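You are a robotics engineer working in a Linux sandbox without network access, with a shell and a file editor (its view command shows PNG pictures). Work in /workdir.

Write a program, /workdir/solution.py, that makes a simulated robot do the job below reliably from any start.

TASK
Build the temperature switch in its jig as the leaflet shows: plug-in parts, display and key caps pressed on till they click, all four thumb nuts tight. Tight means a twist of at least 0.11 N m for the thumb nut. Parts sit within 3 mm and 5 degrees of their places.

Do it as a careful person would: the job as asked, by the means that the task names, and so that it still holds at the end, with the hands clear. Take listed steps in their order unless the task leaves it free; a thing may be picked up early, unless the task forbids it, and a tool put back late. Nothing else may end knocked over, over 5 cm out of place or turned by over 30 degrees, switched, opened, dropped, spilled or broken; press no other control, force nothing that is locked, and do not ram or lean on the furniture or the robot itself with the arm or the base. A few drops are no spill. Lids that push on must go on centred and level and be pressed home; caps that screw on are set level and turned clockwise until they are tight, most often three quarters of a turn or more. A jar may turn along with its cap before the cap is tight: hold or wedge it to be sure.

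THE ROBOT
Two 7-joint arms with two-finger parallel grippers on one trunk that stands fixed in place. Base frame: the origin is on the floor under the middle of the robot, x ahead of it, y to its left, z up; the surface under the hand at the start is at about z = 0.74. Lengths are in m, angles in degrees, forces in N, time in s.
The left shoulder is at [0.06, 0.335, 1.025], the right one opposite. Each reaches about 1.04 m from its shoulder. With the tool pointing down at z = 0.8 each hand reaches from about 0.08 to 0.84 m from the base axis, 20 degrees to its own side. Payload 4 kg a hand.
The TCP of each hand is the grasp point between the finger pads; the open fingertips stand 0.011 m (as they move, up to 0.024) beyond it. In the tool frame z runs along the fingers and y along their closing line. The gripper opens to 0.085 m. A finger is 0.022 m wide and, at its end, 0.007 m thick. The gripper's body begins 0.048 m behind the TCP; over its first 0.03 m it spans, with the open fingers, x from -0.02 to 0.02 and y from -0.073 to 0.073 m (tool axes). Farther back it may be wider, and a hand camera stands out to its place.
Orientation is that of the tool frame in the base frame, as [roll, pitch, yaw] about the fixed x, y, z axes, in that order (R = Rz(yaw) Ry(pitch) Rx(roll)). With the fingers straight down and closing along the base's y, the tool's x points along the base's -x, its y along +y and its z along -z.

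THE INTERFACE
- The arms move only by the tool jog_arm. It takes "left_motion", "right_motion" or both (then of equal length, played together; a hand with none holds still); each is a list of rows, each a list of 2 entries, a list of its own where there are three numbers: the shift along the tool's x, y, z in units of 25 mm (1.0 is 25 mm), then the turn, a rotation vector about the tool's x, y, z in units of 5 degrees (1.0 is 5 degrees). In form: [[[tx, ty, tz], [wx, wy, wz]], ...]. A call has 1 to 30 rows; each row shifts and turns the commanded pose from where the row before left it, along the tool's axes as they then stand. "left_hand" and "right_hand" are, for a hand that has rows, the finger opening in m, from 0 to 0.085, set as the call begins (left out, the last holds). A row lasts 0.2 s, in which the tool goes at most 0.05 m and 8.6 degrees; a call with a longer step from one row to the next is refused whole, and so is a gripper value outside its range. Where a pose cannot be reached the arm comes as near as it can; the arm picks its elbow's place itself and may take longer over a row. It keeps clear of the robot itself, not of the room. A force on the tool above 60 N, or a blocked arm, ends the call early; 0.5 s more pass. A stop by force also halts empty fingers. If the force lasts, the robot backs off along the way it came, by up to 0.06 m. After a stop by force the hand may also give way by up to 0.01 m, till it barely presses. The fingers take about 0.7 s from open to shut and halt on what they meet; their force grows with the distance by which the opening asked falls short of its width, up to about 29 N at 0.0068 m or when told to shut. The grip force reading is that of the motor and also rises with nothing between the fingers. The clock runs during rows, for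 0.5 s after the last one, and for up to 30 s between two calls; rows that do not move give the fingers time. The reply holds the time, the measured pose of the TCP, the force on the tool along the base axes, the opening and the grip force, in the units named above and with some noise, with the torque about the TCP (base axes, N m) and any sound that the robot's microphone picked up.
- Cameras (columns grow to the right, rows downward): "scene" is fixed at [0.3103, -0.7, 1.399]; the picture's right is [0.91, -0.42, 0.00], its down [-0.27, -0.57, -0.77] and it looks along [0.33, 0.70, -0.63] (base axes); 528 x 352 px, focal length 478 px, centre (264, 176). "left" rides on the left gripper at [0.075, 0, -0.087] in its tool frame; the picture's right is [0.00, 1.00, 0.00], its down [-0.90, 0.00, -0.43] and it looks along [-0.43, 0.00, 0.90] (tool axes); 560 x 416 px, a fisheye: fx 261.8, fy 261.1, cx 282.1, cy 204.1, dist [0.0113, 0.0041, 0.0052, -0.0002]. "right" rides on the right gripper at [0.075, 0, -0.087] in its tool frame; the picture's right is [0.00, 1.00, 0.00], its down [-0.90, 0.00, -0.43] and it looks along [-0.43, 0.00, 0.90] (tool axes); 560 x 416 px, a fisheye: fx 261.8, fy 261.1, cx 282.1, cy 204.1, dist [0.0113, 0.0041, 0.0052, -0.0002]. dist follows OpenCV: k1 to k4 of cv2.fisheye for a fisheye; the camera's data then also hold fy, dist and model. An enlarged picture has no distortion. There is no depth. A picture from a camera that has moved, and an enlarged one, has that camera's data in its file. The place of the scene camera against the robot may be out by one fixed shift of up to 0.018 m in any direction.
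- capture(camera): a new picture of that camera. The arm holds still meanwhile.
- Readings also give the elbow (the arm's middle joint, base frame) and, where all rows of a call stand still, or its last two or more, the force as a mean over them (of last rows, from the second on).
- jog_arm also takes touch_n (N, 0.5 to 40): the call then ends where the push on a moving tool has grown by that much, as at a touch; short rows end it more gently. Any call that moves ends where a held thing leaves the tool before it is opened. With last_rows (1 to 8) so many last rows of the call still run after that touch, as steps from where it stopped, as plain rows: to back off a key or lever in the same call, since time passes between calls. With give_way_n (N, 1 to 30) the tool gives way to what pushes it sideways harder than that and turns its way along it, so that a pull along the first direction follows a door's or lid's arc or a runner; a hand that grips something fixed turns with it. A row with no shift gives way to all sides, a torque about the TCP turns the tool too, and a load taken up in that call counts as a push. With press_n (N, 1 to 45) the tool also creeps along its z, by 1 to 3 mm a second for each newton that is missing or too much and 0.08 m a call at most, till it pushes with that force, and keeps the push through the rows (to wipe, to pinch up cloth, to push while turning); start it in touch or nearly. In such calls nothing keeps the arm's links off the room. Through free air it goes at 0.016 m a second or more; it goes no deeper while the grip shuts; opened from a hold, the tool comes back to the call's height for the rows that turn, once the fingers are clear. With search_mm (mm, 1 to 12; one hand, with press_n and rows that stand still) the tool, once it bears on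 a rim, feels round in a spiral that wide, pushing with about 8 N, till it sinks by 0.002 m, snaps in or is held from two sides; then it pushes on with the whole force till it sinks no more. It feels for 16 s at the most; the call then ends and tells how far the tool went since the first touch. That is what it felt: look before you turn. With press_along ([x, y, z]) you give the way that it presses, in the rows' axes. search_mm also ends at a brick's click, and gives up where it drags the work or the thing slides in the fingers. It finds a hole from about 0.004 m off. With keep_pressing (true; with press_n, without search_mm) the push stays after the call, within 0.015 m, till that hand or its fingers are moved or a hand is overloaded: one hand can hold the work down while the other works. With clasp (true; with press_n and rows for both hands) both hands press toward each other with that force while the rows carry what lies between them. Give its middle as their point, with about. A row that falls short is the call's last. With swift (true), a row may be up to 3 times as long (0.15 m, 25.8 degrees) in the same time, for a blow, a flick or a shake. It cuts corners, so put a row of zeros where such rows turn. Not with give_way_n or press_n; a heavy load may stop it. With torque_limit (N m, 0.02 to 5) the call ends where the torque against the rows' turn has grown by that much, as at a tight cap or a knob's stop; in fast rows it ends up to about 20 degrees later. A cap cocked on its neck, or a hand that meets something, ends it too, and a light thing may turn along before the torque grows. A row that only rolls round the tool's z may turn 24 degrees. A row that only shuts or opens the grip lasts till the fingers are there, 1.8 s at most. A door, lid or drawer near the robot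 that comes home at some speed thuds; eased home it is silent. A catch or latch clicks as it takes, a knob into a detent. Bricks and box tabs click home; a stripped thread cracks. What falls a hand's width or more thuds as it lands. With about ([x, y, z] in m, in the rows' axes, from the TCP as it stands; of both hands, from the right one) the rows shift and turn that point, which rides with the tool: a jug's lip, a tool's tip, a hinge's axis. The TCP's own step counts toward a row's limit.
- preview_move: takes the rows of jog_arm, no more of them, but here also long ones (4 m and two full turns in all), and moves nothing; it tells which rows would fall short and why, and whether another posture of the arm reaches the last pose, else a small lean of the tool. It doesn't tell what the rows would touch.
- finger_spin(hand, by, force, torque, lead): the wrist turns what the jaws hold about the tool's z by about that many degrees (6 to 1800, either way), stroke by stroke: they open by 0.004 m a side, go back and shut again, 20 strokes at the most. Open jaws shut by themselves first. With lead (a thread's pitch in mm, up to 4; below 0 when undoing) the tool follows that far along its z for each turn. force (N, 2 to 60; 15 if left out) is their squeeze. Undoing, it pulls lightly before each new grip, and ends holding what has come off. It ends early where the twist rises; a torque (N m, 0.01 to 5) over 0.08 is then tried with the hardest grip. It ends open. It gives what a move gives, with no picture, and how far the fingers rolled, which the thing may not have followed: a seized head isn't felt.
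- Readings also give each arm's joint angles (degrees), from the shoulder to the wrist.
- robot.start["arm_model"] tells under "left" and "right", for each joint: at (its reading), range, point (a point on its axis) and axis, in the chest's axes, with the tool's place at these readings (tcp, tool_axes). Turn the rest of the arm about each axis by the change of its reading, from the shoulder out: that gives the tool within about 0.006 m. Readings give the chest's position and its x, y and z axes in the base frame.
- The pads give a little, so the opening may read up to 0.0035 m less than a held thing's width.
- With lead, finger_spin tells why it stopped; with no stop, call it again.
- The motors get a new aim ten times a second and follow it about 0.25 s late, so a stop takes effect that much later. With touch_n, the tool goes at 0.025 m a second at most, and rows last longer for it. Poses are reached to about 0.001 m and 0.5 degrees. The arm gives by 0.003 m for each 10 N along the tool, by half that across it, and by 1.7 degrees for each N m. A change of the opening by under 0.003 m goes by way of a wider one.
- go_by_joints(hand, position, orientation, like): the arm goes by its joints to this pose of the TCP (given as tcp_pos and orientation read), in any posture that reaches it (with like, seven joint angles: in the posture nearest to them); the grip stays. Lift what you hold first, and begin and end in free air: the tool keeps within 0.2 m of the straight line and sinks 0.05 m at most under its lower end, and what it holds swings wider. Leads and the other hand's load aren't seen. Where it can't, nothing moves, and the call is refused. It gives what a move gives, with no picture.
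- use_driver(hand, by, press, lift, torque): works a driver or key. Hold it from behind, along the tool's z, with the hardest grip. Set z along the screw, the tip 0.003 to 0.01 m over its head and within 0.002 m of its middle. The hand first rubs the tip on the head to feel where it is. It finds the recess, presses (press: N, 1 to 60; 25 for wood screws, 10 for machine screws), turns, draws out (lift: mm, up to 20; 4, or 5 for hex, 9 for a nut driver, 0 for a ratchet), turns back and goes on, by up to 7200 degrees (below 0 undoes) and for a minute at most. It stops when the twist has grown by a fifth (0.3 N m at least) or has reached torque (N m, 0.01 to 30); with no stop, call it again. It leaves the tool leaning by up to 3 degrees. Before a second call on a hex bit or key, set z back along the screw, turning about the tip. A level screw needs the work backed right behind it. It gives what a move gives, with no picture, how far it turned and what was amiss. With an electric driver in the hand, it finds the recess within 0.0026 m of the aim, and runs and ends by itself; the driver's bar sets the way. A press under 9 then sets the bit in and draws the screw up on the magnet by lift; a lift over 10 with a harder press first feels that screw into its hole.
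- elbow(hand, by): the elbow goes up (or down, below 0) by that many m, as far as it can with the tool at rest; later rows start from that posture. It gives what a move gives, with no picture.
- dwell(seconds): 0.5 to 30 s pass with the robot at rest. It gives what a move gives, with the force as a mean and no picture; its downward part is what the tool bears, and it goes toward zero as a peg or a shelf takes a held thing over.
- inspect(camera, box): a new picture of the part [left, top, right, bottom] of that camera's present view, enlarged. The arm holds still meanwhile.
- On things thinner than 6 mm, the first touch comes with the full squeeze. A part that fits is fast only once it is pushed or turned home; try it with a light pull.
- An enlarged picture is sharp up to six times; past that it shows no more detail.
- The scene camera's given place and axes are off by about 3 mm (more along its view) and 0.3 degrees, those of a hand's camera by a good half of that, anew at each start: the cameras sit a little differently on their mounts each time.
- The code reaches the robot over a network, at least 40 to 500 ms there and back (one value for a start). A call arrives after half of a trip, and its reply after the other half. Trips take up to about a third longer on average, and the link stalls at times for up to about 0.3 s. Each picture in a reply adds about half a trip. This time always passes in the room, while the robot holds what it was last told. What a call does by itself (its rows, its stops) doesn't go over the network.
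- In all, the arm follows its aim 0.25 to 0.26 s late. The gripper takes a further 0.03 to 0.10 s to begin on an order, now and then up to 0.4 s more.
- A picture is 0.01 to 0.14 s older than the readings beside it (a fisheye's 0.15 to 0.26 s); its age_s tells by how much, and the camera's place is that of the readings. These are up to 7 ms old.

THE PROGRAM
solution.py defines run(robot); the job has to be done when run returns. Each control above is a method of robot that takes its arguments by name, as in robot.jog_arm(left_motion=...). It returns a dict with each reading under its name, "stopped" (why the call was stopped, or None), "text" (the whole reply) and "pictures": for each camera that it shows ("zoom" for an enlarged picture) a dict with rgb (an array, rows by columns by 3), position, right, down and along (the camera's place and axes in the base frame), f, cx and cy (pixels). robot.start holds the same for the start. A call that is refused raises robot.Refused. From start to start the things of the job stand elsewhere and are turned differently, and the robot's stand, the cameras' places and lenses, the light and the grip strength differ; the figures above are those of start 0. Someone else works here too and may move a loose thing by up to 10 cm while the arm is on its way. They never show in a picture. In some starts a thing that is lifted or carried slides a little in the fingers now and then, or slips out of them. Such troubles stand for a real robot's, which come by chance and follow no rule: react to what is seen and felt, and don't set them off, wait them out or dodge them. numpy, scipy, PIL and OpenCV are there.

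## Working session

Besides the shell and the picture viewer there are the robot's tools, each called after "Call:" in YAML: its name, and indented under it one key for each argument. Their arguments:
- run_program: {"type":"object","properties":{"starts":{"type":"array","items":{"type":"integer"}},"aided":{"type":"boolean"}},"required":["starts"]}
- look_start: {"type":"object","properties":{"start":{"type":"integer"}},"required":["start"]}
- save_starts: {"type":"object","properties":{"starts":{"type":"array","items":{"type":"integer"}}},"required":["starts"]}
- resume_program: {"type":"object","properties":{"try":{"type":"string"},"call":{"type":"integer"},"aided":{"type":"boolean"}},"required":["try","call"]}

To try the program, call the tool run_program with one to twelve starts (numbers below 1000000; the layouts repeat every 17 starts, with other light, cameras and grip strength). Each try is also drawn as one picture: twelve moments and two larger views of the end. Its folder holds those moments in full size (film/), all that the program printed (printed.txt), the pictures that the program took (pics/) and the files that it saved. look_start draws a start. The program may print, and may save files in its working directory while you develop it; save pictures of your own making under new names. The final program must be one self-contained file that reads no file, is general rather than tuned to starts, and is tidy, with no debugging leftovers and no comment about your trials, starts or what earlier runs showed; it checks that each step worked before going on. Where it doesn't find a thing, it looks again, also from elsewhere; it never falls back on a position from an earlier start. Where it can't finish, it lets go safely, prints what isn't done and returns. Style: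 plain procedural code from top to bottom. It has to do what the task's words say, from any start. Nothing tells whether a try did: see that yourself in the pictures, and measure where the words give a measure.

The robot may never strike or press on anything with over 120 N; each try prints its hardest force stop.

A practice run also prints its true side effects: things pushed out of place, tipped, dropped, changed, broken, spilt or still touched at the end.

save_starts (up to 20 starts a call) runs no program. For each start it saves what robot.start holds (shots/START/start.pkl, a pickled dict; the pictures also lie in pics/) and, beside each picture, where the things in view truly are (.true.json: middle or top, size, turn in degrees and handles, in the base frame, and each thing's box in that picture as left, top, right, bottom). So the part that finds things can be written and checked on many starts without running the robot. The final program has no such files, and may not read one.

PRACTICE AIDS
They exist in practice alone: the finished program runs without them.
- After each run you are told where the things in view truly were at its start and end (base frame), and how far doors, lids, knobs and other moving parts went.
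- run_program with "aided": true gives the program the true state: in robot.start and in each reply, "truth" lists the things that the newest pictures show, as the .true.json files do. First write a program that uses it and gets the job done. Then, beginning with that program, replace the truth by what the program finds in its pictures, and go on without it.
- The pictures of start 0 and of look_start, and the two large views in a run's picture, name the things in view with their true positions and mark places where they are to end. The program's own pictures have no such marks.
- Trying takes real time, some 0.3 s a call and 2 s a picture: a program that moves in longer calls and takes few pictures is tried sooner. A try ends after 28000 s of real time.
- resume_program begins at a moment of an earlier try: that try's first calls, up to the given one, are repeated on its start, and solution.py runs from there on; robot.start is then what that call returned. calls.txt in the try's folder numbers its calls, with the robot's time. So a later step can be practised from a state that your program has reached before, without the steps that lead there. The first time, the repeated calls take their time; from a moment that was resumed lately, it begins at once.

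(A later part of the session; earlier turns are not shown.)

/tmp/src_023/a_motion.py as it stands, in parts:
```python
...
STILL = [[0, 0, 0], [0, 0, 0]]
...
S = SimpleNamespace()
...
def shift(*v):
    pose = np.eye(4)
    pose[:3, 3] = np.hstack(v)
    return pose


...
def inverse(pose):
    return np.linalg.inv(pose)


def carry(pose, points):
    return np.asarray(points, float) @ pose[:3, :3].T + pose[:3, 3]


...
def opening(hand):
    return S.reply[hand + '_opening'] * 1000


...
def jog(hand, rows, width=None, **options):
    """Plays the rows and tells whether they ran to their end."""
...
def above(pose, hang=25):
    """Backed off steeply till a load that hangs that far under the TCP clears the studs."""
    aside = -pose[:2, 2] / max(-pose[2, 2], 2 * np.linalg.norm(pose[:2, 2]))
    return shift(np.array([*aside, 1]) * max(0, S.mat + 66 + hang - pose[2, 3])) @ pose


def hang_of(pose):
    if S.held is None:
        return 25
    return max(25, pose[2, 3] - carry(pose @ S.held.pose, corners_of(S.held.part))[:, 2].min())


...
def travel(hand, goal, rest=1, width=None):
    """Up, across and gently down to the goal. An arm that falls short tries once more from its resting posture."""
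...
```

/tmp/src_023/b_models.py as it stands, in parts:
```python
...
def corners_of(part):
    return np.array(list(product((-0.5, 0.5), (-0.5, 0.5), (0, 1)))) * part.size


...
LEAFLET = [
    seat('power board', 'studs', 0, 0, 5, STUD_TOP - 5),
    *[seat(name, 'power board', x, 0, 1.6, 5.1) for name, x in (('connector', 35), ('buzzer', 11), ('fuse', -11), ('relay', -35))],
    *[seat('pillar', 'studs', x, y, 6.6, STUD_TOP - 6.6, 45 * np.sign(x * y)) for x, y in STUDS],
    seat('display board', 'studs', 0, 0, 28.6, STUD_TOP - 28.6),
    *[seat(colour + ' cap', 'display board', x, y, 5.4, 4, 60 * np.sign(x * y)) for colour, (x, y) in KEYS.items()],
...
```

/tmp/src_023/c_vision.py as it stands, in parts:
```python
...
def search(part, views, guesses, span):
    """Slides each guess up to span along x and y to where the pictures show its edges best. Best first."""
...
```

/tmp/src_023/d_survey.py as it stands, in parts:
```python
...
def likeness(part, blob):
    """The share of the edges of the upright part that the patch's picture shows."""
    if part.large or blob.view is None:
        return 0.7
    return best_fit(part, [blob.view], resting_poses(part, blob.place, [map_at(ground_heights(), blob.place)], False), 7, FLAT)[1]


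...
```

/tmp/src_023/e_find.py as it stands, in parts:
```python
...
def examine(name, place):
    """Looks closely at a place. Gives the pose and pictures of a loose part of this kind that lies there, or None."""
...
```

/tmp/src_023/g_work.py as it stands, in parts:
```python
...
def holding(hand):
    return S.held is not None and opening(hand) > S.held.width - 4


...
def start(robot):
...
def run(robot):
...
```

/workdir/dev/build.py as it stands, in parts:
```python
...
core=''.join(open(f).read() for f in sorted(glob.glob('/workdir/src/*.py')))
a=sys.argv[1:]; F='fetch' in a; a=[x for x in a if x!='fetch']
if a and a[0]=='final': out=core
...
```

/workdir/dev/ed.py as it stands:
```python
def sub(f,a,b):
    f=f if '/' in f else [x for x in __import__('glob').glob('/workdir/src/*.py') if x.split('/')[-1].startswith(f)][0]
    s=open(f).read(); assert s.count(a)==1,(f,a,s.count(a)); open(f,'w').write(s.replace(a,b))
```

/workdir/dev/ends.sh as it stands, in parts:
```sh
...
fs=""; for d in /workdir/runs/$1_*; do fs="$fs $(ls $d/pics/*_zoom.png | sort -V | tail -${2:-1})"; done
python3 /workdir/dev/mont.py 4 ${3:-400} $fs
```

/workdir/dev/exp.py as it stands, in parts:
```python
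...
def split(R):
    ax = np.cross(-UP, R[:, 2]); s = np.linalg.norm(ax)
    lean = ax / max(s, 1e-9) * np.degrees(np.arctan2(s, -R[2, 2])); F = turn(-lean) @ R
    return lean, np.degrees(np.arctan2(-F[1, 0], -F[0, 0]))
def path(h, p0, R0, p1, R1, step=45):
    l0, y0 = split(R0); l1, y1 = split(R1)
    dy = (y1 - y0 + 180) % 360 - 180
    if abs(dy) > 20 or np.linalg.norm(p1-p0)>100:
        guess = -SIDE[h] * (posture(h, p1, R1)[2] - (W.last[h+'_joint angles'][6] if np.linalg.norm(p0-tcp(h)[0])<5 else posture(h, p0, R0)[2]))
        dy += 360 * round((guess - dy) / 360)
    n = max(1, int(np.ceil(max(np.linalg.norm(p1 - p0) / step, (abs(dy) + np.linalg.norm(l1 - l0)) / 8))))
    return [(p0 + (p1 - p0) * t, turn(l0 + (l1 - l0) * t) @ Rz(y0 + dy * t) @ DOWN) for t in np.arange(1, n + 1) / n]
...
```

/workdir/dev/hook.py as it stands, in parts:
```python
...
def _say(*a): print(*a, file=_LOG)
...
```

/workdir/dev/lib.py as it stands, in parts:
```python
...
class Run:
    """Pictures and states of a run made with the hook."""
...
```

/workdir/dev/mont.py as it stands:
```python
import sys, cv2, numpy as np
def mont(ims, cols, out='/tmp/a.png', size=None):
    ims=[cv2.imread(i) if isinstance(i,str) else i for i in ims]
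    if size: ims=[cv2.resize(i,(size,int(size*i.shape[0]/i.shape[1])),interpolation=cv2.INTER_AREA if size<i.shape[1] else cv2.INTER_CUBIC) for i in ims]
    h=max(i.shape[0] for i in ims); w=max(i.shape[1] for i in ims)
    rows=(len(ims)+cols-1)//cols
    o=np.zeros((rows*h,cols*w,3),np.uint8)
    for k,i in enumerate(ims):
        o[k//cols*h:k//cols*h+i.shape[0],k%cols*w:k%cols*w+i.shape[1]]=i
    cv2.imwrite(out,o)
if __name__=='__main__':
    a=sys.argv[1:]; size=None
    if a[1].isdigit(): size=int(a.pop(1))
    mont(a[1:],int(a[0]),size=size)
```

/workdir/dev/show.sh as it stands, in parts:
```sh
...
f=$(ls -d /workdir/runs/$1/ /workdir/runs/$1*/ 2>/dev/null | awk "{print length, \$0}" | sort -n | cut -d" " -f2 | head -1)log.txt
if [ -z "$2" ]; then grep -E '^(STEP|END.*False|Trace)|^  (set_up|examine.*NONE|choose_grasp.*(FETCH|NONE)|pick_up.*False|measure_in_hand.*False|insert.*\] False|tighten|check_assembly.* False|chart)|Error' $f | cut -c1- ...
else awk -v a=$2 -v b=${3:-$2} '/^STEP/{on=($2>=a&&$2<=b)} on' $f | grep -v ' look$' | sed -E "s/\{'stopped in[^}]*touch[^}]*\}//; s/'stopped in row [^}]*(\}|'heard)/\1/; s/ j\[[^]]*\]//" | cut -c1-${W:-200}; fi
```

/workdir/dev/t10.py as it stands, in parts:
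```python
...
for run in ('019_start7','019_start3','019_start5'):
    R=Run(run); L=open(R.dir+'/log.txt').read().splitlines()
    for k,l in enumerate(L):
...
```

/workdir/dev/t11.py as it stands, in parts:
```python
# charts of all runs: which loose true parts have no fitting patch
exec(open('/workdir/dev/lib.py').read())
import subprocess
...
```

View /tmp/a.png

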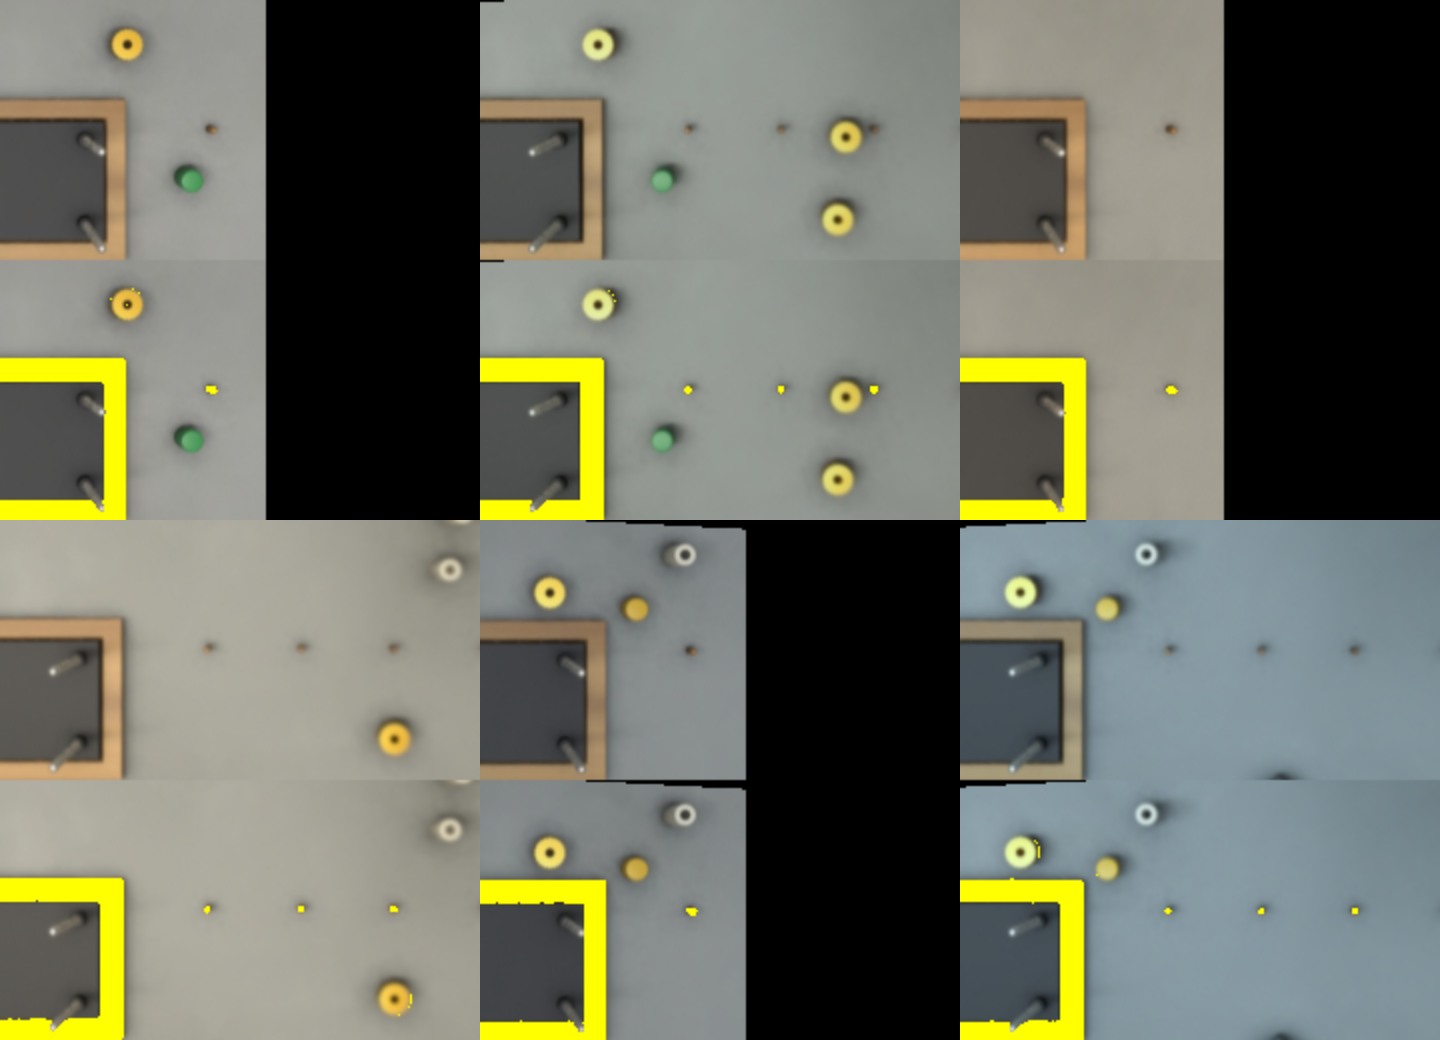

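```bash
cd /workdir && python3 - <<'E'
import sys; sys.path.insert(0,'/workdir/dev')
from ed import sub
sub('d_',"(100 if colour == 'dark' else 10) < area","{'dark': 100, 'wood': 4}.get(colour, 10) < area")
sub('d_',"""    S.blobs = [blob for blob in S.blobs if not (covers(part, pose, blob.place, 5) and blob.area < 4 * part.area)]""",
"""    S.blobs = [blob for blob in S.blobs
               if blob.area > 4 * part.area or not covers(part, pose, blob.place, 2 if blob.colour == 'wood' else 5)]""")
sub('d_','''def covers(part, pose, point, margin):
    """Whether the point lies within the part's outline, as seen from above."""
    hull = cv2.convexHull(carry(pose, corners_of(part))[:, :2].astype(np.float32))
    return cv2.pointPolygonTest(hull, (float(point[0]), float(point[1])), True) > -margin
''','''def encloses(points, point, margin):
    """Whether the point lies within the outline of the points, as seen from above."""
    return cv2.pointPolygonTest(cv2.convexHull(points[:, :2].astype(np.float32)), point[:2].tolist(), True) > -margin


def covers(part, pose, point, margin):
    return encloses(carry(pose, corners_of(part)), point, margin)
''')
sub('e_','''    return sorted(blobs, key=lambda blob: max(abs(np.log(blob.area / part.area)), 0.3) + (blob.colour != part.colour)
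                  - 2 * min(likeness(part, blob), 0.7) + np.linalg.norm(blob.place - near) / 3000)
''','''
    def doubt(blob):
        printed = any(other.area > 8 * blob.area + 4000 and encloses(other.points, blob.place, 3) for other in S.blobs)
        return (max(abs(np.log(blob.area / part.area)), 0.3) + (blob.colour != part.colour) + printed
                - 2 * min(likeness(part, blob), 0.7) + np.linalg.norm(blob.place - near) / 3000)

    return sorted(blobs, key=doubt)
''')
sub('e_',"share < 0.55 or found","share < (0.55 if part.large else 0.6) or found")
E
cat >> dev/hook.py <<'E'
if _DROP:
    _ins = insert; _dropped = set(); _rng = []
    def insert(hand, step, place):
        if not _rng: _rng.extend([np.random.default_rng(int(S.robot.start['pictures']['scene']['rgb'].sum()))]); _rng.append(_rng[0].choice(_DROP))
        i = [k for k, s in enumerate(LEAFLET) if s is step][0]
        if i in _dropped or i < _rng[1]: return _ins(hand, step, place)
        _dropped.add(i); off = _rng[0].uniform(-1, 1, 2) * 18
        T = shift(off, 0) @ place @ inverse(S.held.pose)
        travel(hand, above(T, hang_of(T)), rest=0); w = opening(hand)
        if holding(hand): jog(hand, [STILL] * 2, w + 7); jog(hand, [STILL] * 2, 0)
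        _say(f"  DROP {step.name} {off} first {_rng[1]}"); return False
E
sed -i "s/a=sys.argv\[1:\]; F='fetch' in a; a=\[x for x in a if x!='fetch'\]/a=sys.argv[1:]; F='fetch' in a; D=[int(v) for x in a if x.startswith('drop=') for v in x[5:].split(',')]; a=[x for x in a if x!='fetch' and not x.startswith('drop=')]/; s/_N0=0; /_N0=0; _DROP={D}; /" dev/build.py; cat dev/build.py; python3 dev/t11.py 023_start48 023_start50 022_start43 | cut -c1-200; python3 dev/build.py drop=0,0,1,3,5,9,10,14
```

```text
"""build.py [final | STOP [RUN STEP]]"""
import sys,glob
core=''.join(open(f).read() for f in sorted(glob.glob('/workdir/src/*.py')))
a=sys.argv[1:]; F='fetch' in a; D=[int(v) for x in a if x.startswith('drop=') for v in x[5:].split(',')]; a=[x for x in a if x!='fetch' and not x.startswith('drop=')]
if a and a[0]=='final': out=core
else:
    out=core+f"\n_STOP={int(a[0]) if a else 99}; _N0=0; _DROP={D}; _FETCH={F}; _RESUME={(a[1],int(a[2])) if len(a)>2 else None}\n"+open('/workdir/dev/hook.py').read()
open('/workdir/solution.py','w').write(out); compile(out,'solution.py','exec'); print(len(core.splitlines()),'lines')
023_start48 4 [] [(10425, [761.0, 233.0])]
023_start48 87 [] [(10609, [757.0, 228.0])]
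023_start48 265 [] [(10732, [761.0, 227.0])]
023_start50 4 [] [(11244, [762.0, 404.0]), (10082, [492.0, -422.0])]
023_start50 317 [] [(11337, [763.0, 404.0]), (10008, [491.0, -422.0])]
023_start50 445 [] [(11392, [762.0, 404.0]), (9848, [491.0, -421.0])]
022_start43 4 [] [(11628, [814.0, 81.0]), (12588, [632.0, 434.0])]
022_start43 155 [] [(11506, [814.0, 81.0]), (12732, [631.0, 435.0])]
022_start43 177 [] [(13004, [817.0, 77.0]), (5000, [643.0, 417.0]), (8096, [626.0, 541.0])]
022_start43 199 [] [(11011, [812.0, 84.0]), (8688, [625.0, 416.0])]
1390 lines
```

Call:
run_program:
  starts: [1,4,10,46,13,49,8,35]
  aided: true

```text
start 1: the program ran to its end; ended at 471 s after 215 calls; force stops 0; side effects: none; picture: runs/024_start1/film.png
truly, at the start (base frame, m): power board middle [0.58, 0.23, 0.763], turned -90.0 degrees; board pillar middle [0.486, -0.032, 0.762], turned 159.0 degrees; board pillar middle [0.765, 0.074, 0.762], turned -21.0 degrees; board pillar middle [0.593, -0.194, 0.762], turned 88.0 degrees; board pillar middle [0.591, -0.225, 0.762], turned -176.0 degrees; display board middle [0.664, 0.23, 0.765], turned -90.0 degrees; case cover middle [0.756, 0.353, 0.771], turned 15.0 degrees; plug-in relay middle [0.587, 0.419, 0.759], turned 97.0 degrees; blade fuse middle [0.727, 0.201, 0.76], turned 94.0 degrees; buzzer middle [0.667, -0.005, 0.758], turned -75.0 degrees; output connector middle [0.722, 0.127, 0.759], turned 77.0 degrees; display module middle [0.548, -0.047, 0.757], turned -114.0 degrees; key cap middle [0.809, -0.204, 0.746], turned 127.0 degrees; key cap middle [0.516, 0.217, 0.757], turned 146.0 degrees; key cap middle [0.59, -0.139, 0.757], turned -13.0 degrees; key cap middle [0.716, -0.182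, 0.757], turned 54.0 degrees
truly, at the end (base frame, m): power board middle [0.443, 0.056, 0.743], turned -102.0 degrees; board pillar middle [0.486, -0.032, 0.762], turned 159.0 degrees; board pillar middle [0.765, 0.074, 0.762], turned -21.0 degrees; board pillar middle [0.593, -0.194, 0.762], turned 88.0 degrees; board pillar middle [0.591, -0.225, 0.762], turned -176.0 degrees; display board middle [0.664, 0.23, 0.765], turned -90.0 degrees; case cover middle [0.756, 0.353, 0.771], turned 15.0 degrees; plug-in relay middle [0.587, 0.419, 0.759], turned 97.0 degrees; blade fuse middle [0.727, 0.201, 0.76], turned 94.0 degrees; buzzer middle [0.667, -0.005, 0.758], turned -75.0 degrees; output connector middle [0.722, 0.127, 0.759], turned 77.0 degrees; display module middle [0.548, -0.047, 0.757], turned -114.0 degrees; key cap middle [0.809, -0.204, 0.746], turned 127.0 degrees; key cap middle [0.516, 0.217, 0.757], turned 146.0 degrees; key cap middle [0.59, -0.139, 0.757], turned -13.0 degrees; key cap middle [0.716, -0.182, 0.757], turned 54.0 degrees
Not done: power board, connector, buzzer, fuse, relay, pillar, pillar, pillar, pillar, display board, green cap, yellow cap, blue cap, red cap, display, cover, nut, nut, nut, nut

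start 4: the program ran to its end; ended at 1897 s after 806 calls; force stops 0; side effects: none; picture: runs/024_start4/film.png
truly, at the start (base frame, m): power board middle [0.58, 0.13, 0.763], turned -90.0 degrees; board pillar middle [0.812, -0.336, 0.751], turned 160.0 degrees; board pillar middle [0.753, -0.039, 0.762], turned 96.0 degrees; board pillar middle [0.69, -0.172, 0.762], turned -120.0 degrees; board pillar middle [0.565, -0.184, 0.762], turned 171.0 degrees; display board middle [0.664, 0.13, 0.765], turned -90.0 degrees; case cover middle [0.755, 0.13, 0.771], turned -90.0 degrees; plug-in relay middle [0.847, 0.265, 0.748], turned -123.0 degrees; blade fuse middle [0.762, 0.268, 0.76], turned 77.0 degrees; buzzer middle [0.668, 0.255, 0.758], turned -13.0 degrees; output connector middle [0.667, 0.213, 0.759], turned -76.0 degrees; display module middle [0.52, -0.038, 0.757], turned -144.0 degrees; key cap middle [0.588, -0.269, 0.757], turned -168.0 degrees; key cap middle [0.669, -0.066, 0.757], turned -61.0 degrees; key cap middle [0.532, -0.093, 0.757], turned -60.0 degrees; key cap middle [0.705, -0.245, 0.757], turned 93.0 degrees
truly, at the end (base frame, m): power board middle [0.591, -0.029, 0.765], turned -90.0 degrees; board pillar middle [0.571, -0.081, 0.775], turned -132.0 degrees; board pillar middle [0.571, 0.022, 0.775], turned -152.0 degrees; board pillar middle [0.612, 0.022, 0.775], turned -106.0 degrees; board pillar middle [0.611, -0.081, 0.775], turned 70.0 degrees; display board middle [0.591, -0.029, 0.79], turned -91.0 degrees; case cover middle [0.425, -0.038, 0.769], turned -86.0 degrees; plug-in relay middle [0.591, 0.006, 0.772], turned -89.0 degrees; blade fuse middle [0.59, -0.018, 0.773], turned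 90.0 degrees; buzzer middle [0.591, -0.04, 0.771], turned -3.0 degrees; output connector middle [0.591, -0.064, 0.772], turned -90.0 degrees; display module middle [0.591, -0.029, 0.793], turned -91.0 degrees; key cap middle [0.602, 0.005, 0.797], turned 174.0 degrees; key cap middle [0.579, 0.005, 0.797], turned -91.0 degrees; key cap middle [0.602, -0.063, 0.797], turned -144.0 degrees; key cap middle [0.579, -0.063, 0.797], turned 78.0 degrees
Not done: cover, nut, nut, nut, nut

start 10: the program ran to its end; ended at 648 s after 247 calls; force stops 0; side effects: none; picture: runs/024_start10/film.png
truly, at the start (base frame, m): power board middle [0.58, 0.08, 0.763], turned -90.0 degrees; board pillar middle [0.706, -0.311, 0.762], turned 65.0 degrees; board pillar middle [0.647, -0.126, 0.762], turned -32.0 degrees; board pillar middle [0.547, 0.0, 0.762], turned -18.0 degrees; board pillar middle [0.616, -0.4, 0.762], turned 119.0 degrees; display board middle [0.664, 0.08, 0.765], turned -90.0 degrees; case cover middle [0.755, 0.08, 0.771], turned -90.0 degrees; plug-in relay middle [0.662, 0.276, 0.759], turned 141.0 degrees; blade fuse middle [0.51, 0.107, 0.76], turned -135.0 degrees; buzzer middle [0.683, 0.19, 0.758], turned -177.0 degrees; output connector middle [0.517, -0.013, 0.759], turned 97.0 degrees; display module middle [0.765, -0.249, 0.757], turned 33.0 degrees; key cap middle [0.667, -0.063, 0.757], turned 160.0 degrees; key cap middle [0.569, -0.29, 0.757], turned 165.0 degrees; key cap middle [0.575, -0.26, 0.757], turned 153.0 degrees; key cap middle [0.504, -0.23, 0.757], turned -5.0 degrees
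truly, at the end (base frame, m): power board middle [0.593, -0.08, 0.775], turned -90.0 degrees; board pillar middle [0.706, -0.311, 0.762], turned 65.0 degrees; board pillar middle [0.647, -0.126, 0.762], turned -32.0 degrees; board pillar middle [0.547, 0.0, 0.762], turned -18.0 degrees; board pillar middle [0.616, -0.4, 0.762], turned 119.0 degrees; display board middle [0.664, 0.08, 0.765], turned -90.0 degrees; case cover middle [0.755, 0.08, 0.771], turned -90.0 degrees; blade fuse middle [0.51, 0.107, 0.76], turned -135.0 degrees; buzzer middle [0.683, 0.19, 0.758], turned -177.0 degrees; output connector middle [0.517, -0.013, 0.759], turned 97.0 degrees; display module middle [0.765, -0.249, 0.757], turned 33.0 degrees; key cap middle [0.667, -0.063, 0.757], turned 160.0 degrees; key cap middle [0.569, -0.29, 0.757], turned 165.0 degrees; key cap middle [0.575, -0.26, 0.757], turned 153.0 degrees; key cap middle [0.504, -0.23, 0.757], turned -5.0 degrees; thumb nut middle [0.707, -0.429, 0.756], turned -18.0 degrees
Not done: power board, connector, buzzer, fuse, relay, pillar, pillar, pillar, pillar, display board, green cap, yellow cap, blue cap, red cap, display, cover, nut, nut, nut, nut

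start 46: the program ran to its end; ended at 1307 s after 631 calls; force stops 0; side effects: none; picture: runs/024_start46/film.png
truly, at the start (base frame, m): power board middle [0.58, 0.23, 0.763], turned -90.0 degrees; board pillar middle [0.692, -0.26, 0.762], turned -178.0 degrees; board pillar middle [0.526, -0.011, 0.762], turned 23.0 degrees; board pillar middle [0.668, 0.033, 0.762], turned -137.0 degrees; board pillar middle [0.524, 0.041, 0.762], turned 41.0 degrees; display board middle [0.664, 0.23, 0.765], turned -90.0 degrees; case cover middle [0.672, 0.419, 0.771], turned -170.0 degrees; plug-in relay middle [0.524, 0.091, 0.759], turned -29.0 degrees; blade fuse middle [0.769, 0.16, 0.76], turned -22.0 degrees; buzzer middle [0.529, 0.216, 0.758], turned 118.0 degrees; output connector middle [0.489, 0.219, 0.759], turned -122.0 degrees; display module middle [0.636, -0.1, 0.757], turned -84.0 degrees; key cap middle [0.771, -0.218, 0.757], turned 4.0 degrees; key cap middle [0.782, -0.111, 0.757], turned -138.0 degrees; key cap middle [0.744, -0.109, 0.757], turned 65.0 degrees; key cap middle [0.743, -0.182, 0.757], turned 30.0 degrees
truly, at the end (base frame, m): power board middle [0.591, 0.07, 0.765], turned -90.0 degrees; board pillar middle [0.57, 0.018, 0.774], turned -159.0 degrees; board pillar middle [0.611, 0.123, 0.774], turned 132.0 degrees; board pillar middle [0.61, 0.019, 0.774], turned -161.0 degrees; board pillar middle [0.57, 0.123, 0.774], turned 62.0 degrees; display board middle [0.59, 0.07, 0.79], turned -90.0 degrees; case cover middle [0.588, 0.05, 0.793], turned -90.0 degrees; plug-in relay middle [0.591, 0.105, 0.772], turned -90.0 degrees; blade fuse middle [0.591, 0.081, 0.773], turned -90.0 degrees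; buzzer middle [0.591, 0.059, 0.771], turned 64.0 degrees; output connector middle [0.591, 0.035, 0.772], turned -90.0 degrees; display module middle [0.59, 0.07, 0.793], turned -90.0 degrees; key cap middle [0.601, 0.104, 0.797], turned 25.0 degrees; key cap middle [0.578, 0.104, 0.797], turned 169.0 degrees; key cap middle [0.601, 0.036, 0.797], turned -5.0 degrees; key cap middle [0.578, 0.036, 0.797], turned 62.0 degrees
Not done: cover, nut, nut, nut, nut

start 13: the program ran to its end; ended at 1855 s after 859 calls; force stops 0; side effects: none; picture: runs/024_start13/film.png
truly, at the start (base frame, m): power board middle [0.58, 0.18, 0.763], turned -90.0 degrees; board pillar middle [0.651, -0.32, 0.762], turned 114.0 degrees; board pillar middle [0.576, -0.077, 0.762], turned -114.0 degrees; board pillar middle [0.651, -0.011, 0.762], turned 99.0 degrees; board pillar middle [0.715, -0.115, 0.762], turned -171.0 degrees; display board middle [0.664, 0.18, 0.765], turned -90.0 degrees; case cover middle [0.755, 0.18, 0.771], turned -90.0 degrees; plug-in relay middle [0.51, 0.136, 0.759], turned -174.0 degrees; blade fuse middle [0.816, 0.254, 0.749], turned 31.0 degrees; buzzer middle [0.588, 0.38, 0.758], turned -45.0 degrees; output connector middle [0.74, 0.345, 0.759], turned -119.0 degrees; display module middle [0.561, -0.123, 0.757], turned 3.0 degrees; key cap middle [0.738, 0.07, 0.757], turned 90.0 degrees; key cap middle [0.732, -0.186, 0.757], turned 58.0 degrees; key cap middle [0.673, -0.179, 0.757], turned -155.0 degrees; key cap middle [0.688, -0.003, 0.757], turned 133.0 degrees
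truly, at the end (base frame, m): power board middle [0.589, 0.02, 0.765], turned -90.0 degrees; board pillar middle [0.57, -0.033, 0.775], turned -133.0 degrees; board pillar middle [0.61, -0.033, 0.775], turned -23.0 degrees; board pillar middle [0.569, 0.071, 0.775], turned -1.0 degrees; board pillar middle [0.61, 0.072, 0.775], turned -70.0 degrees; display board middle [0.645, 0.032, 0.759], turned -89.0 degrees; case cover middle [0.755, 0.18, 0.771], turned -90.0 degrees; plug-in relay middle [0.59, 0.055, 0.772], turned -90.0 degrees; blade fuse middle [0.589, 0.031, 0.773], turned -90.0 degrees; buzzer middle [0.589, 0.009, 0.771], turned -162.0 degrees; output connector middle [0.589, -0.015, 0.772], turned 90.0 degrees; display module middle [0.563, -0.112, 0.757], turned 4.0 degrees; key cap middle [0.738, 0.07, 0.757], turned 90.0 degrees; key cap middle [0.732, -0.186, 0.757], turned 58.0 degrees; key cap middle [0.673, -0.179, 0.757], turned -155.0 degrees; key cap middle [0.688, -0.003, 0.757], turned 133.0 degrees
Not done: display board, green cap, yellow cap, blue cap, red cap, display, cover, nut, nut, nut, nut

start 49: the program ran to its end; ended at 2316 s after 1103 calls; force stops 0; side effects: none; picture: runs/024_start49/film.png
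truly, at the start (base frame, m): power board middle [0.58, 0.23, 0.763], turned -90.0 degrees; board pillar middle [0.5, 0.084, 0.762], turned 166.0 degrees; board pillar middle [0.751, 0.041, 0.762], turned 125.0 degrees; board pillar middle [0.598, -0.233, 0.762], turned 105.0 degrees; board pillar middle [0.63, -0.219, 0.762], turned -146.0 degrees; display board middle [0.664, 0.23, 0.765], turned -90.0 degrees; case cover middle [0.677, 0.412, 0.771], turned -22.0 degrees; plug-in relay middle [0.731, 0.244, 0.759], turned -113.0 degrees; blade fuse middle [0.779, 0.269, 0.76], turned -55.0 degrees; buzzer middle [0.704, 0.123, 0.758], turned 39.0 degrees; output connector middle [0.778, 0.095, 0.759], turned -140.0 degrees; display module middle [0.49, -0.062, 0.757], turned 103.0 degrees; key cap middle [0.756, 0.19, 0.757], turned -8.0 degrees; key cap middle [0.786, -0.076, 0.757], turned 168.0 degrees; key cap middle [0.644, -0.256, 0.757], turned -82.0 degrees; key cap middle [0.732, 0.077, 0.757], turned 117.0 degrees
truly, at the end (base frame, m): power board middle [0.59, 0.07, 0.765], turned -89.0 degrees; board pillar middle [0.569, 0.122, 0.775], turned 175.0 degrees; board pillar middle [0.57, 0.018, 0.775], turned 16.0 degrees; board pillar middle [0.611, 0.018, 0.775], turned -55.0 degrees; display board middle [0.421, 0.06, 0.745], turned -90.0 degrees; case cover middle [0.677, 0.412, 0.771], turned -22.0 degrees; plug-in relay middle [0.589, 0.105, 0.772], turned -90.0 degrees; blade fuse middle [0.59, 0.081, 0.773], turned 91.0 degrees; buzzer middle [0.59, 0.059, 0.771], turned -33.0 degrees; output connector middle [0.59, 0.035, 0.772], turned -89.0 degrees; display module middle [0.49, -0.062, 0.757], turned 103.0 degrees; key cap middle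 [0.756, 0.19, 0.757], turned -8.0 degrees; key cap middle [0.786, -0.076, 0.757], turned 168.0 degrees; key cap middle [0.644, -0.256, 0.757], turned -82.0 degrees; thumb nut middle [0.535, -0.139, 0.756], turned -133.0 degrees; thumb nut middle [0.698, -0.218, 0.756], turned 30.0 degrees
Not done: display board, green cap, yellow cap, blue cap, red cap, display, cover, nut, nut, nut, nut

start 8: the program ran to its end; ended at 1074 s after 517 calls; force stops 0; side effects: none; picture: runs/024_start8/film.png
truly, at the start (base frame, m): power board middle [0.58, 0.13, 0.763], turned -90.0 degrees; board pillar middle [0.721, -0.095, 0.762], turned 131.0 degrees; board pillar middle [0.494, -0.098, 0.762], turned 47.0 degrees; board pillar middle [0.537, -0.059, 0.762], turned -138.0 degrees; board pillar middle [0.53, -0.032, 0.762], turned -145.0 degrees; display board middle [0.664, 0.13, 0.765], turned -90.0 degrees; case cover middle [0.755, 0.13, 0.771], turned -90.0 degrees; plug-in relay middle [0.695, 0.295, 0.759], turned -30.0 degrees; blade fuse middle [0.763, 0.246, 0.76], turned -42.0 degrees; buzzer middle [0.594, 0.314, 0.758], turned -68.0 degrees; output connector middle [0.575, 0.216, 0.759], turned 147.0 degrees; display module middle [0.68, -0.035, 0.757], turned 57.0 degrees; key cap middle [0.516, -0.157, 0.757], turned 64.0 degrees; key cap middle [0.596, -0.127, 0.757], turned -157.0 degrees; key cap middle [0.755, -0.257, 0.757], turned -25.0 degrees; key cap middle [0.499, 0.077, 0.757], turned 28.0 degrees
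truly, at the end (base frame, m): power board middle [0.591, -0.03, 0.765], turned -90.0 degrees; board pillar middle [0.611, 0.023, 0.775], turned 132.0 degrees; board pillar middle [0.57, -0.082, 0.775], turned 31.0 degrees; board pillar middle [0.611, -0.082, 0.775], turned -170.0 degrees; board pillar middle [0.57, 0.023, 0.775], turned -50.0 degrees; display board middle [0.579, 0.279, 0.756], turned -90.0 degrees; case cover middle [0.755, 0.13, 0.771], turned -90.0 degrees; plug-in relay middle [0.591, 0.005, 0.772], turned -90.0 degrees; blade fuse middle [0.591, -0.019, 0.773], turned -90.0 degrees; buzzer middle [0.591, -0.041, 0.771], turned -135.0 degrees; output connector middle [0.591, -0.065, 0.772], turned 90.0 degrees; display module middle [0.68, -0.035, 0.757], turned 57.0 degrees; key cap middle [0.516, -0.157, 0.757], turned 64.0 degrees; key cap middle [0.596, -0.127, 0.757], turned -157.0 degrees; key cap middle [0.755, -0.257, 0.757], turned -25.0 degrees; key cap middle [0.499, 0.077, 0.757], turned 28.0 degrees
Not done: display board, green cap, yellow cap, blue cap, red cap, display, cover, nut, nut, nut, nut

start 35: the program ran to its end; ended at 486 s after 214 calls; force stops 0; side effects: none; picture: runs/024_start35/film.png
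truly, at the start (base frame, m): power board middle [0.58, 0.23, 0.763], turned -90.0 degrees; board pillar middle [0.486, -0.032, 0.762], turned 159.0 degrees; board pillar middle [0.765, 0.074, 0.762], turned -21.0 degrees; board pillar middle [0.593, -0.194, 0.762], turned 88.0 degrees; board pillar middle [0.591, -0.225, 0.762], turned -176.0 degrees; display board middle [0.664, 0.23, 0.765], turned -90.0 degrees; case cover middle [0.756, 0.353, 0.771], turned 15.0 degrees; plug-in relay middle [0.587, 0.419, 0.759], turned 97.0 degrees; blade fuse middle [0.727, 0.201, 0.76], turned 94.0 degrees; buzzer middle [0.667, -0.005, 0.758], turned -75.0 degrees; output connector middle [0.722, 0.127, 0.759], turned 77.0 degrees; display module middle [0.548, -0.047, 0.757], turned -114.0 degrees; key cap middle [0.809, -0.204, 0.746], turned 127.0 degrees; key cap middle [0.516, 0.217, 0.757], turned 146.0 degrees; key cap middle [0.59, -0.139, 0.757], turned -13.0 degrees; key cap middle [0.716, -0.182, 0.757], turned 54.0 degrees
truly, at the end (base frame, m): power board middle [0.593, 0.067, 0.775], turned -90.0 degrees; board pillar middle [0.486, -0.032, 0.762], turned 159.0 degrees; board pillar middle [0.765, 0.074, 0.762], turned -21.0 degrees; board pillar middle [0.593, -0.194, 0.762], turned 88.0 degrees; board pillar middle [0.591, -0.225, 0.762], turned -176.0 degrees; display board middle [0.664, 0.23, 0.765], turned -90.0 degrees; case cover middle [0.756, 0.353, 0.771], turned 15.0 degrees; plug-in relay middle [0.587, 0.419, 0.759], turned 97.0 degrees; blade fuse middle [0.727, 0.201, 0.76], turned 94.0 degrees; buzzer middle [0.667, -0.005, 0.758], turned -75.0 degrees; output connector middle [0.722, 0.127, 0.759], turned 77.0 degrees; display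 module middle [0.548, -0.047, 0.757], turned -114.0 degrees; key cap middle [0.809, -0.204, 0.746], turned 127.0 degrees; key cap middle [0.516, 0.217, 0.757], turned 146.0 degrees; key cap middle [0.59, -0.139, 0.757], turned -13.0 degrees; key cap middle [0.716, -0.182, 0.757], turned 54.0 degrees
Not done: power board, connector, buzzer, fuse, relay, pillar, pillar, pillar, pillar, display board, green cap, yellow cap, blue cap, red cap, display, cover, nut, nut, nut, nut
```

```bash
cd /workdir; cat > dev/drops.py <<'E'
exec(open('/workdir/dev/lib.py').read())
import subprocess,re
fs=[]
for d in sorted(glob.glob(f'/workdir/runs/{sys.argv[1]}_*')):
    L=open(d+'/log.txt').read().split('\nSTEP '); R=Run(os.path.basename(d))
    print(os.path.basename(d),' '.join(f"{s.split()[0]}:{s.count('choose_grasp')}g{s.count('  chart')}c{'D' if 'DROP' in s else ''}" for s in L[1:] if 'DROP' in s or s is L[-1]))
    s=L[-1]
    if 'DROP' in s and 'END' in s and re.search(r'END.*False',s):
        n=int(re.findall(r'#(\d+)',s[:s.index('DROP')])[-1]); ns=[k for k in sorted(R.pics) if k>n][:2]
        fs+=[R.pics[k][0] for k in ns]
        for l in s[s.index('DROP'):].splitlines():
            if re.match(r'  (identify|choose_grasp|pick_up|insert|examine.*TRUE|choose_spot)',l): print('     ',re.sub(r' \[\d+\.\ds\]','',l)[:165])
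subprocess.run(['python3','/workdir/dev/mont.py','6','250']+fs)
E
python3 dev/drops.py 024 | awk '/^024/{n=0} n++<9'
```

```text
024_start1 0:14g0c
024_start10 0:1g5cD
        identify ['power board'] 2v at [574.1  -77.88 802.95] -> power board 0.38 [592.29 -80.37 770.03] tilt 0.5 yaw -90.3
        identify ['power board'] 4v at [574.1  -77.88 802.95] -> power board 0.37 [584.26 -84.3  749.15] tilt 11.3 yaw -89.9
        identify ['power board'] 2v at [605.19 -63.04 762.8 ] -> power board 0.37 [598.76 -77.12 775.48] tilt 2.1 yaw -90.0
        identify ['power board'] 4v at [605.19 -63.04 762.8 ] -> power board 0.24 [586.86 -81.46 753.62] tilt 1.5 yaw -92.0
        identify ['power board'] 2v at [605.19 -67.04 762.8 ] -> power board 0.44 [598.96 -79.3  775.32] tilt 5.3 yaw -90.1
        identify ['power board'] 4v at [605.19 -67.04 762.8 ] -> power board 0.25 [587.14 -81.54 752.96] tilt 4.0 yaw -91.8
        identify ['power board'] 2v at [678.04  75.4  759.8 ] -> power board 0.00 [678.04  75.4  750.8 ] tilt 0.0 yaw 0.0
        identify ['power board'] 2v at [759.61  85.21 759.8 ] -> power board 0.00 [759.61  85.21 750.8 ] tilt 0.0 yaw 0.0
024_start13 1:3g0cD 2:3g1cD 3:4g1cD 4:3g1cD 5:2g1cD 6:8g1cD 7:3g1cD 8:3g2cD 9:2g1cD
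        identify ['display board'] 2v at [605.2   34.54 803.05] -> display board 0.00 [605.2   34.54 750.9 ] tilt 0.0 yaw 0.0
        identify ['display board'] 2v at [644.44  32.78 759.9 ] -> display board 0.83 [644.9   32.16 753.97] tilt 6.6 yaw -88.7
        examine display board -> display board [644.9   32.16 753.97] tilt 6.6 yaw -88.7 TRUE [('display board', [0.0, -0.2, 4.2], -89.0, 7)]
        choose_grasp NONE
024_start35 0:1g5cD
        identify ['power board'] 2v at [580.37  66.34 802.85] -> power board 0.38 [583.51  67.75 745.66] tilt 14.6 yaw -89.9
        identify ['power board'] 4v at [580.37  66.34 802.85] -> power board 0.34 [584.37  69.63 748.5 ] tilt 13.3 yaw -89.4
        identify ['power board'] 2v at [584.13 113.82 762.7 ] -> power board 0.26 [596.14  84.62 774.09] tilt 5.4 yaw -87.6
        identify ['power board'] 2v at [585.13 113.82 762.7 ] -> power board 0.28 [596.64  83.81 776.09] tilt 4.9 yaw -87.7
        identify ['power board'] 2v at [673.18 228.91 759.7 ] -> power board 0.00 [673.18 228.91 750.7 ] tilt 0.0 yaw 0.0
        identify ['power board'] 2v at [760.94 358.31 759.7 ] -> power board 0.00 [760.94 358.31 750.7 ] tilt 0.0 yaw 0.0
        identify ['power board'] 2v at [584.13 114.82 762.7 ] -> power board 0.26 [596.    84.97 774.67] tilt 6.2 yaw -87.0
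        identify ['power board'] 2v at [664.65 230.16 759.7 ] -> power board 0.00 [664.65 230.16 750.7 ] tilt 0.0 yaw 0.0
024_start4 10:2g0cD 11:3g0cD 12:2g1cD 13:3g0cD 14:2g0cD 15:2g5cD
        identify ['jig', 'cover'] 2v at [582.22 -31.88 802.95] -> cover 0.41 [602.72 -28.2  751.73] tilt 16.5 yaw -89.9
        identify ['jig', 'cover'] 4v at [582.22 -31.88 802.95] -> cover 0.36 [591.13 -32.45 751.36] tilt 4.3 yaw -89.5
        identify ['jig', 'cover'] 2v at [417.68 -34.44 759.8 ] -> jig 0.30 [441.2  -47.73 742.66] tilt 1.3 yaw -89.8
        identify ['jig', 'cover'] 2v at [630.27 -54.6  796.8 ] -> jig 0.00 [630.27 -54.6  753.8 ] tilt 0.0 yaw 0.0
        identify ['jig', 'cover'] 2v at [419.88 -52.25 759.8 ] -> jig 0.32 [441.1  -34.35 749.78] tilt 1.7 yaw -90.2
        identify ['jig', 'cover'] 4v at [419.88 -52.25 759.8 ] -> jig 0.31 [440.46 -29.39 741.86] tilt 1.8 yaw -89.8
        identify ['jig', 'cover'] 2v at [628.27 -54.6  796.8 ] -> jig 0.00 [628.27 -54.6  753.8 ] tilt 0.0 yaw 0.0
        identify ['jig', 'cover'] 2v at [416.96 -37.84 759.8 ] -> jig 0.25 [440.93 -27.7  745.01] tilt 2.9 yaw -89.6
024_start46 14:2g0cD 15:1g5cD
        identify ['jig', 'cover'] 2v at [594.25  52.91 802.85] -> jig 0.28 [593.1   61.25 769.14] tilt 3.1 yaw -92.4
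        identify ['jig', 'cover'] 2v at [591.32  72.36 796.7 ] -> jig 0.29 [592.67  62.93 762.63] tilt 3.1 yaw -91.4
        identify ['jig', 'cover'] 2v at [591.32  72.36 796.7 ] -> jig 0.28 [592.52  62.22 761.82] tilt 3.4 yaw -91.4
        identify ['jig', 'cover'] 2v at [591.32  72.36 796.7 ] -> jig 0.39 [593.89  64.88 768.42] tilt 10.5 yaw -92.0
        identify ['jig', 'cover'] 4v at [591.32  72.36 796.7 ] -> jig 0.26 [594.93  64.93 760.08] tilt 0.3 yaw 92.0
        identify ['jig', 'cover'] 2v at [591.32  72.36 796.7 ] -> jig 0.29 [592.7   68.38 766.24] tilt 0.8 yaw -91.8
        identify ['jig', 'cover'] 2v at [591.32  72.36 796.7 ] -> jig 0.29 [592.71  61.6  763.97] tilt 3.3 yaw -91.5
024_start49 1:8g2cD 2:3g1cD 3:7g1cD 4:3g0cD 5:3g1cD 6:2g1cD 7:4g1cD 8:4g1cD 9:14g0cD
        identify ['display board'] 2v at [606.96  78.19 803.05] -> display board 0.70 [600.52  77.73 793.12] tilt 18.0 yaw -84.2
        examine display board -> display board [600.52  77.73 793.12] tilt 18.0 yaw -84.2 TRUE [('display board', [-1.3, -0.6, 4.1], -84.0, 18)]
        choose_grasp left cost 59.6 FETCH up [0. 0. 1.] gap 60 [595.67  74.99 810.27] lean [  8.8 -15.7] yaw 94.7
        pick_up True share 0.79 [ 0.04 -0.   17.81] tilt 180.0 yaw 0.0
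        choose_spot [419.81  59.61 759.68] lean [-0.4 -0.1] yaw 91.8 rise 1.4
        identify ['display board'] 2v at [421.52  59.51 743.55] -> display board 0.81 [421.23  59.21 739.85] tilt 0.3 yaw -88.3
        examine display board -> display board [421.24  59.22 739.9 ] tilt 0.0 yaw -88.3 TRUE [('display board', [-0.2, -0.2, 4.3], -88.0, 0)]
        choose_grasp left cost 58.7 FETCH up [0. 0. 1.] gap 60 [421.24  59.22 761.02] lean [ 0. -0.] yaw 91.7
024_start8 9:14g0cD
        identify ['display board'] 2v at [581.93 -11.16 802.75] -> display board 0.71 [600.83 -17.31 785.11] tilt 23.2 yaw -63.3
        examine display board -> display board [600.83 -17.31 785.11] tilt 23.2 yaw -63.3 TRUE [('display board', [1.9, -0.6, 4.2], -64.0, 24)]
        choose_grasp left cost 72.7 FETCH up [0. 0. 1.] gap 60 [605.28 -14.96 801.76] lean [-8.5 14.5] yaw 121.5
        pick_up True share 0.82 [-1.    0.   17.83] tilt 164.0 yaw 0.0
        choose_spot [579.77 284.36 772.89] lean [-16.5  -0.5] yaw 89.9 rise 5.0
        identify ['display board'] 2v at [579.58 278.17 758.01] -> display board 0.85 [579.54 278.07 750.53] tilt 0.2 yaw -89.9
        examine display board -> display board [579.55 278.05 750.6 ] tilt 0.0 yaw -89.9 TRUE [('display board', [-0.5, -0.0, 4.6], -90.0, 0)]
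        choose_grasp left cost 59.1 FETCH up [0. 0. 1.] gap 60 [579.55 278.05 771.72] lean [-0. -0.] yaw 90.1
```

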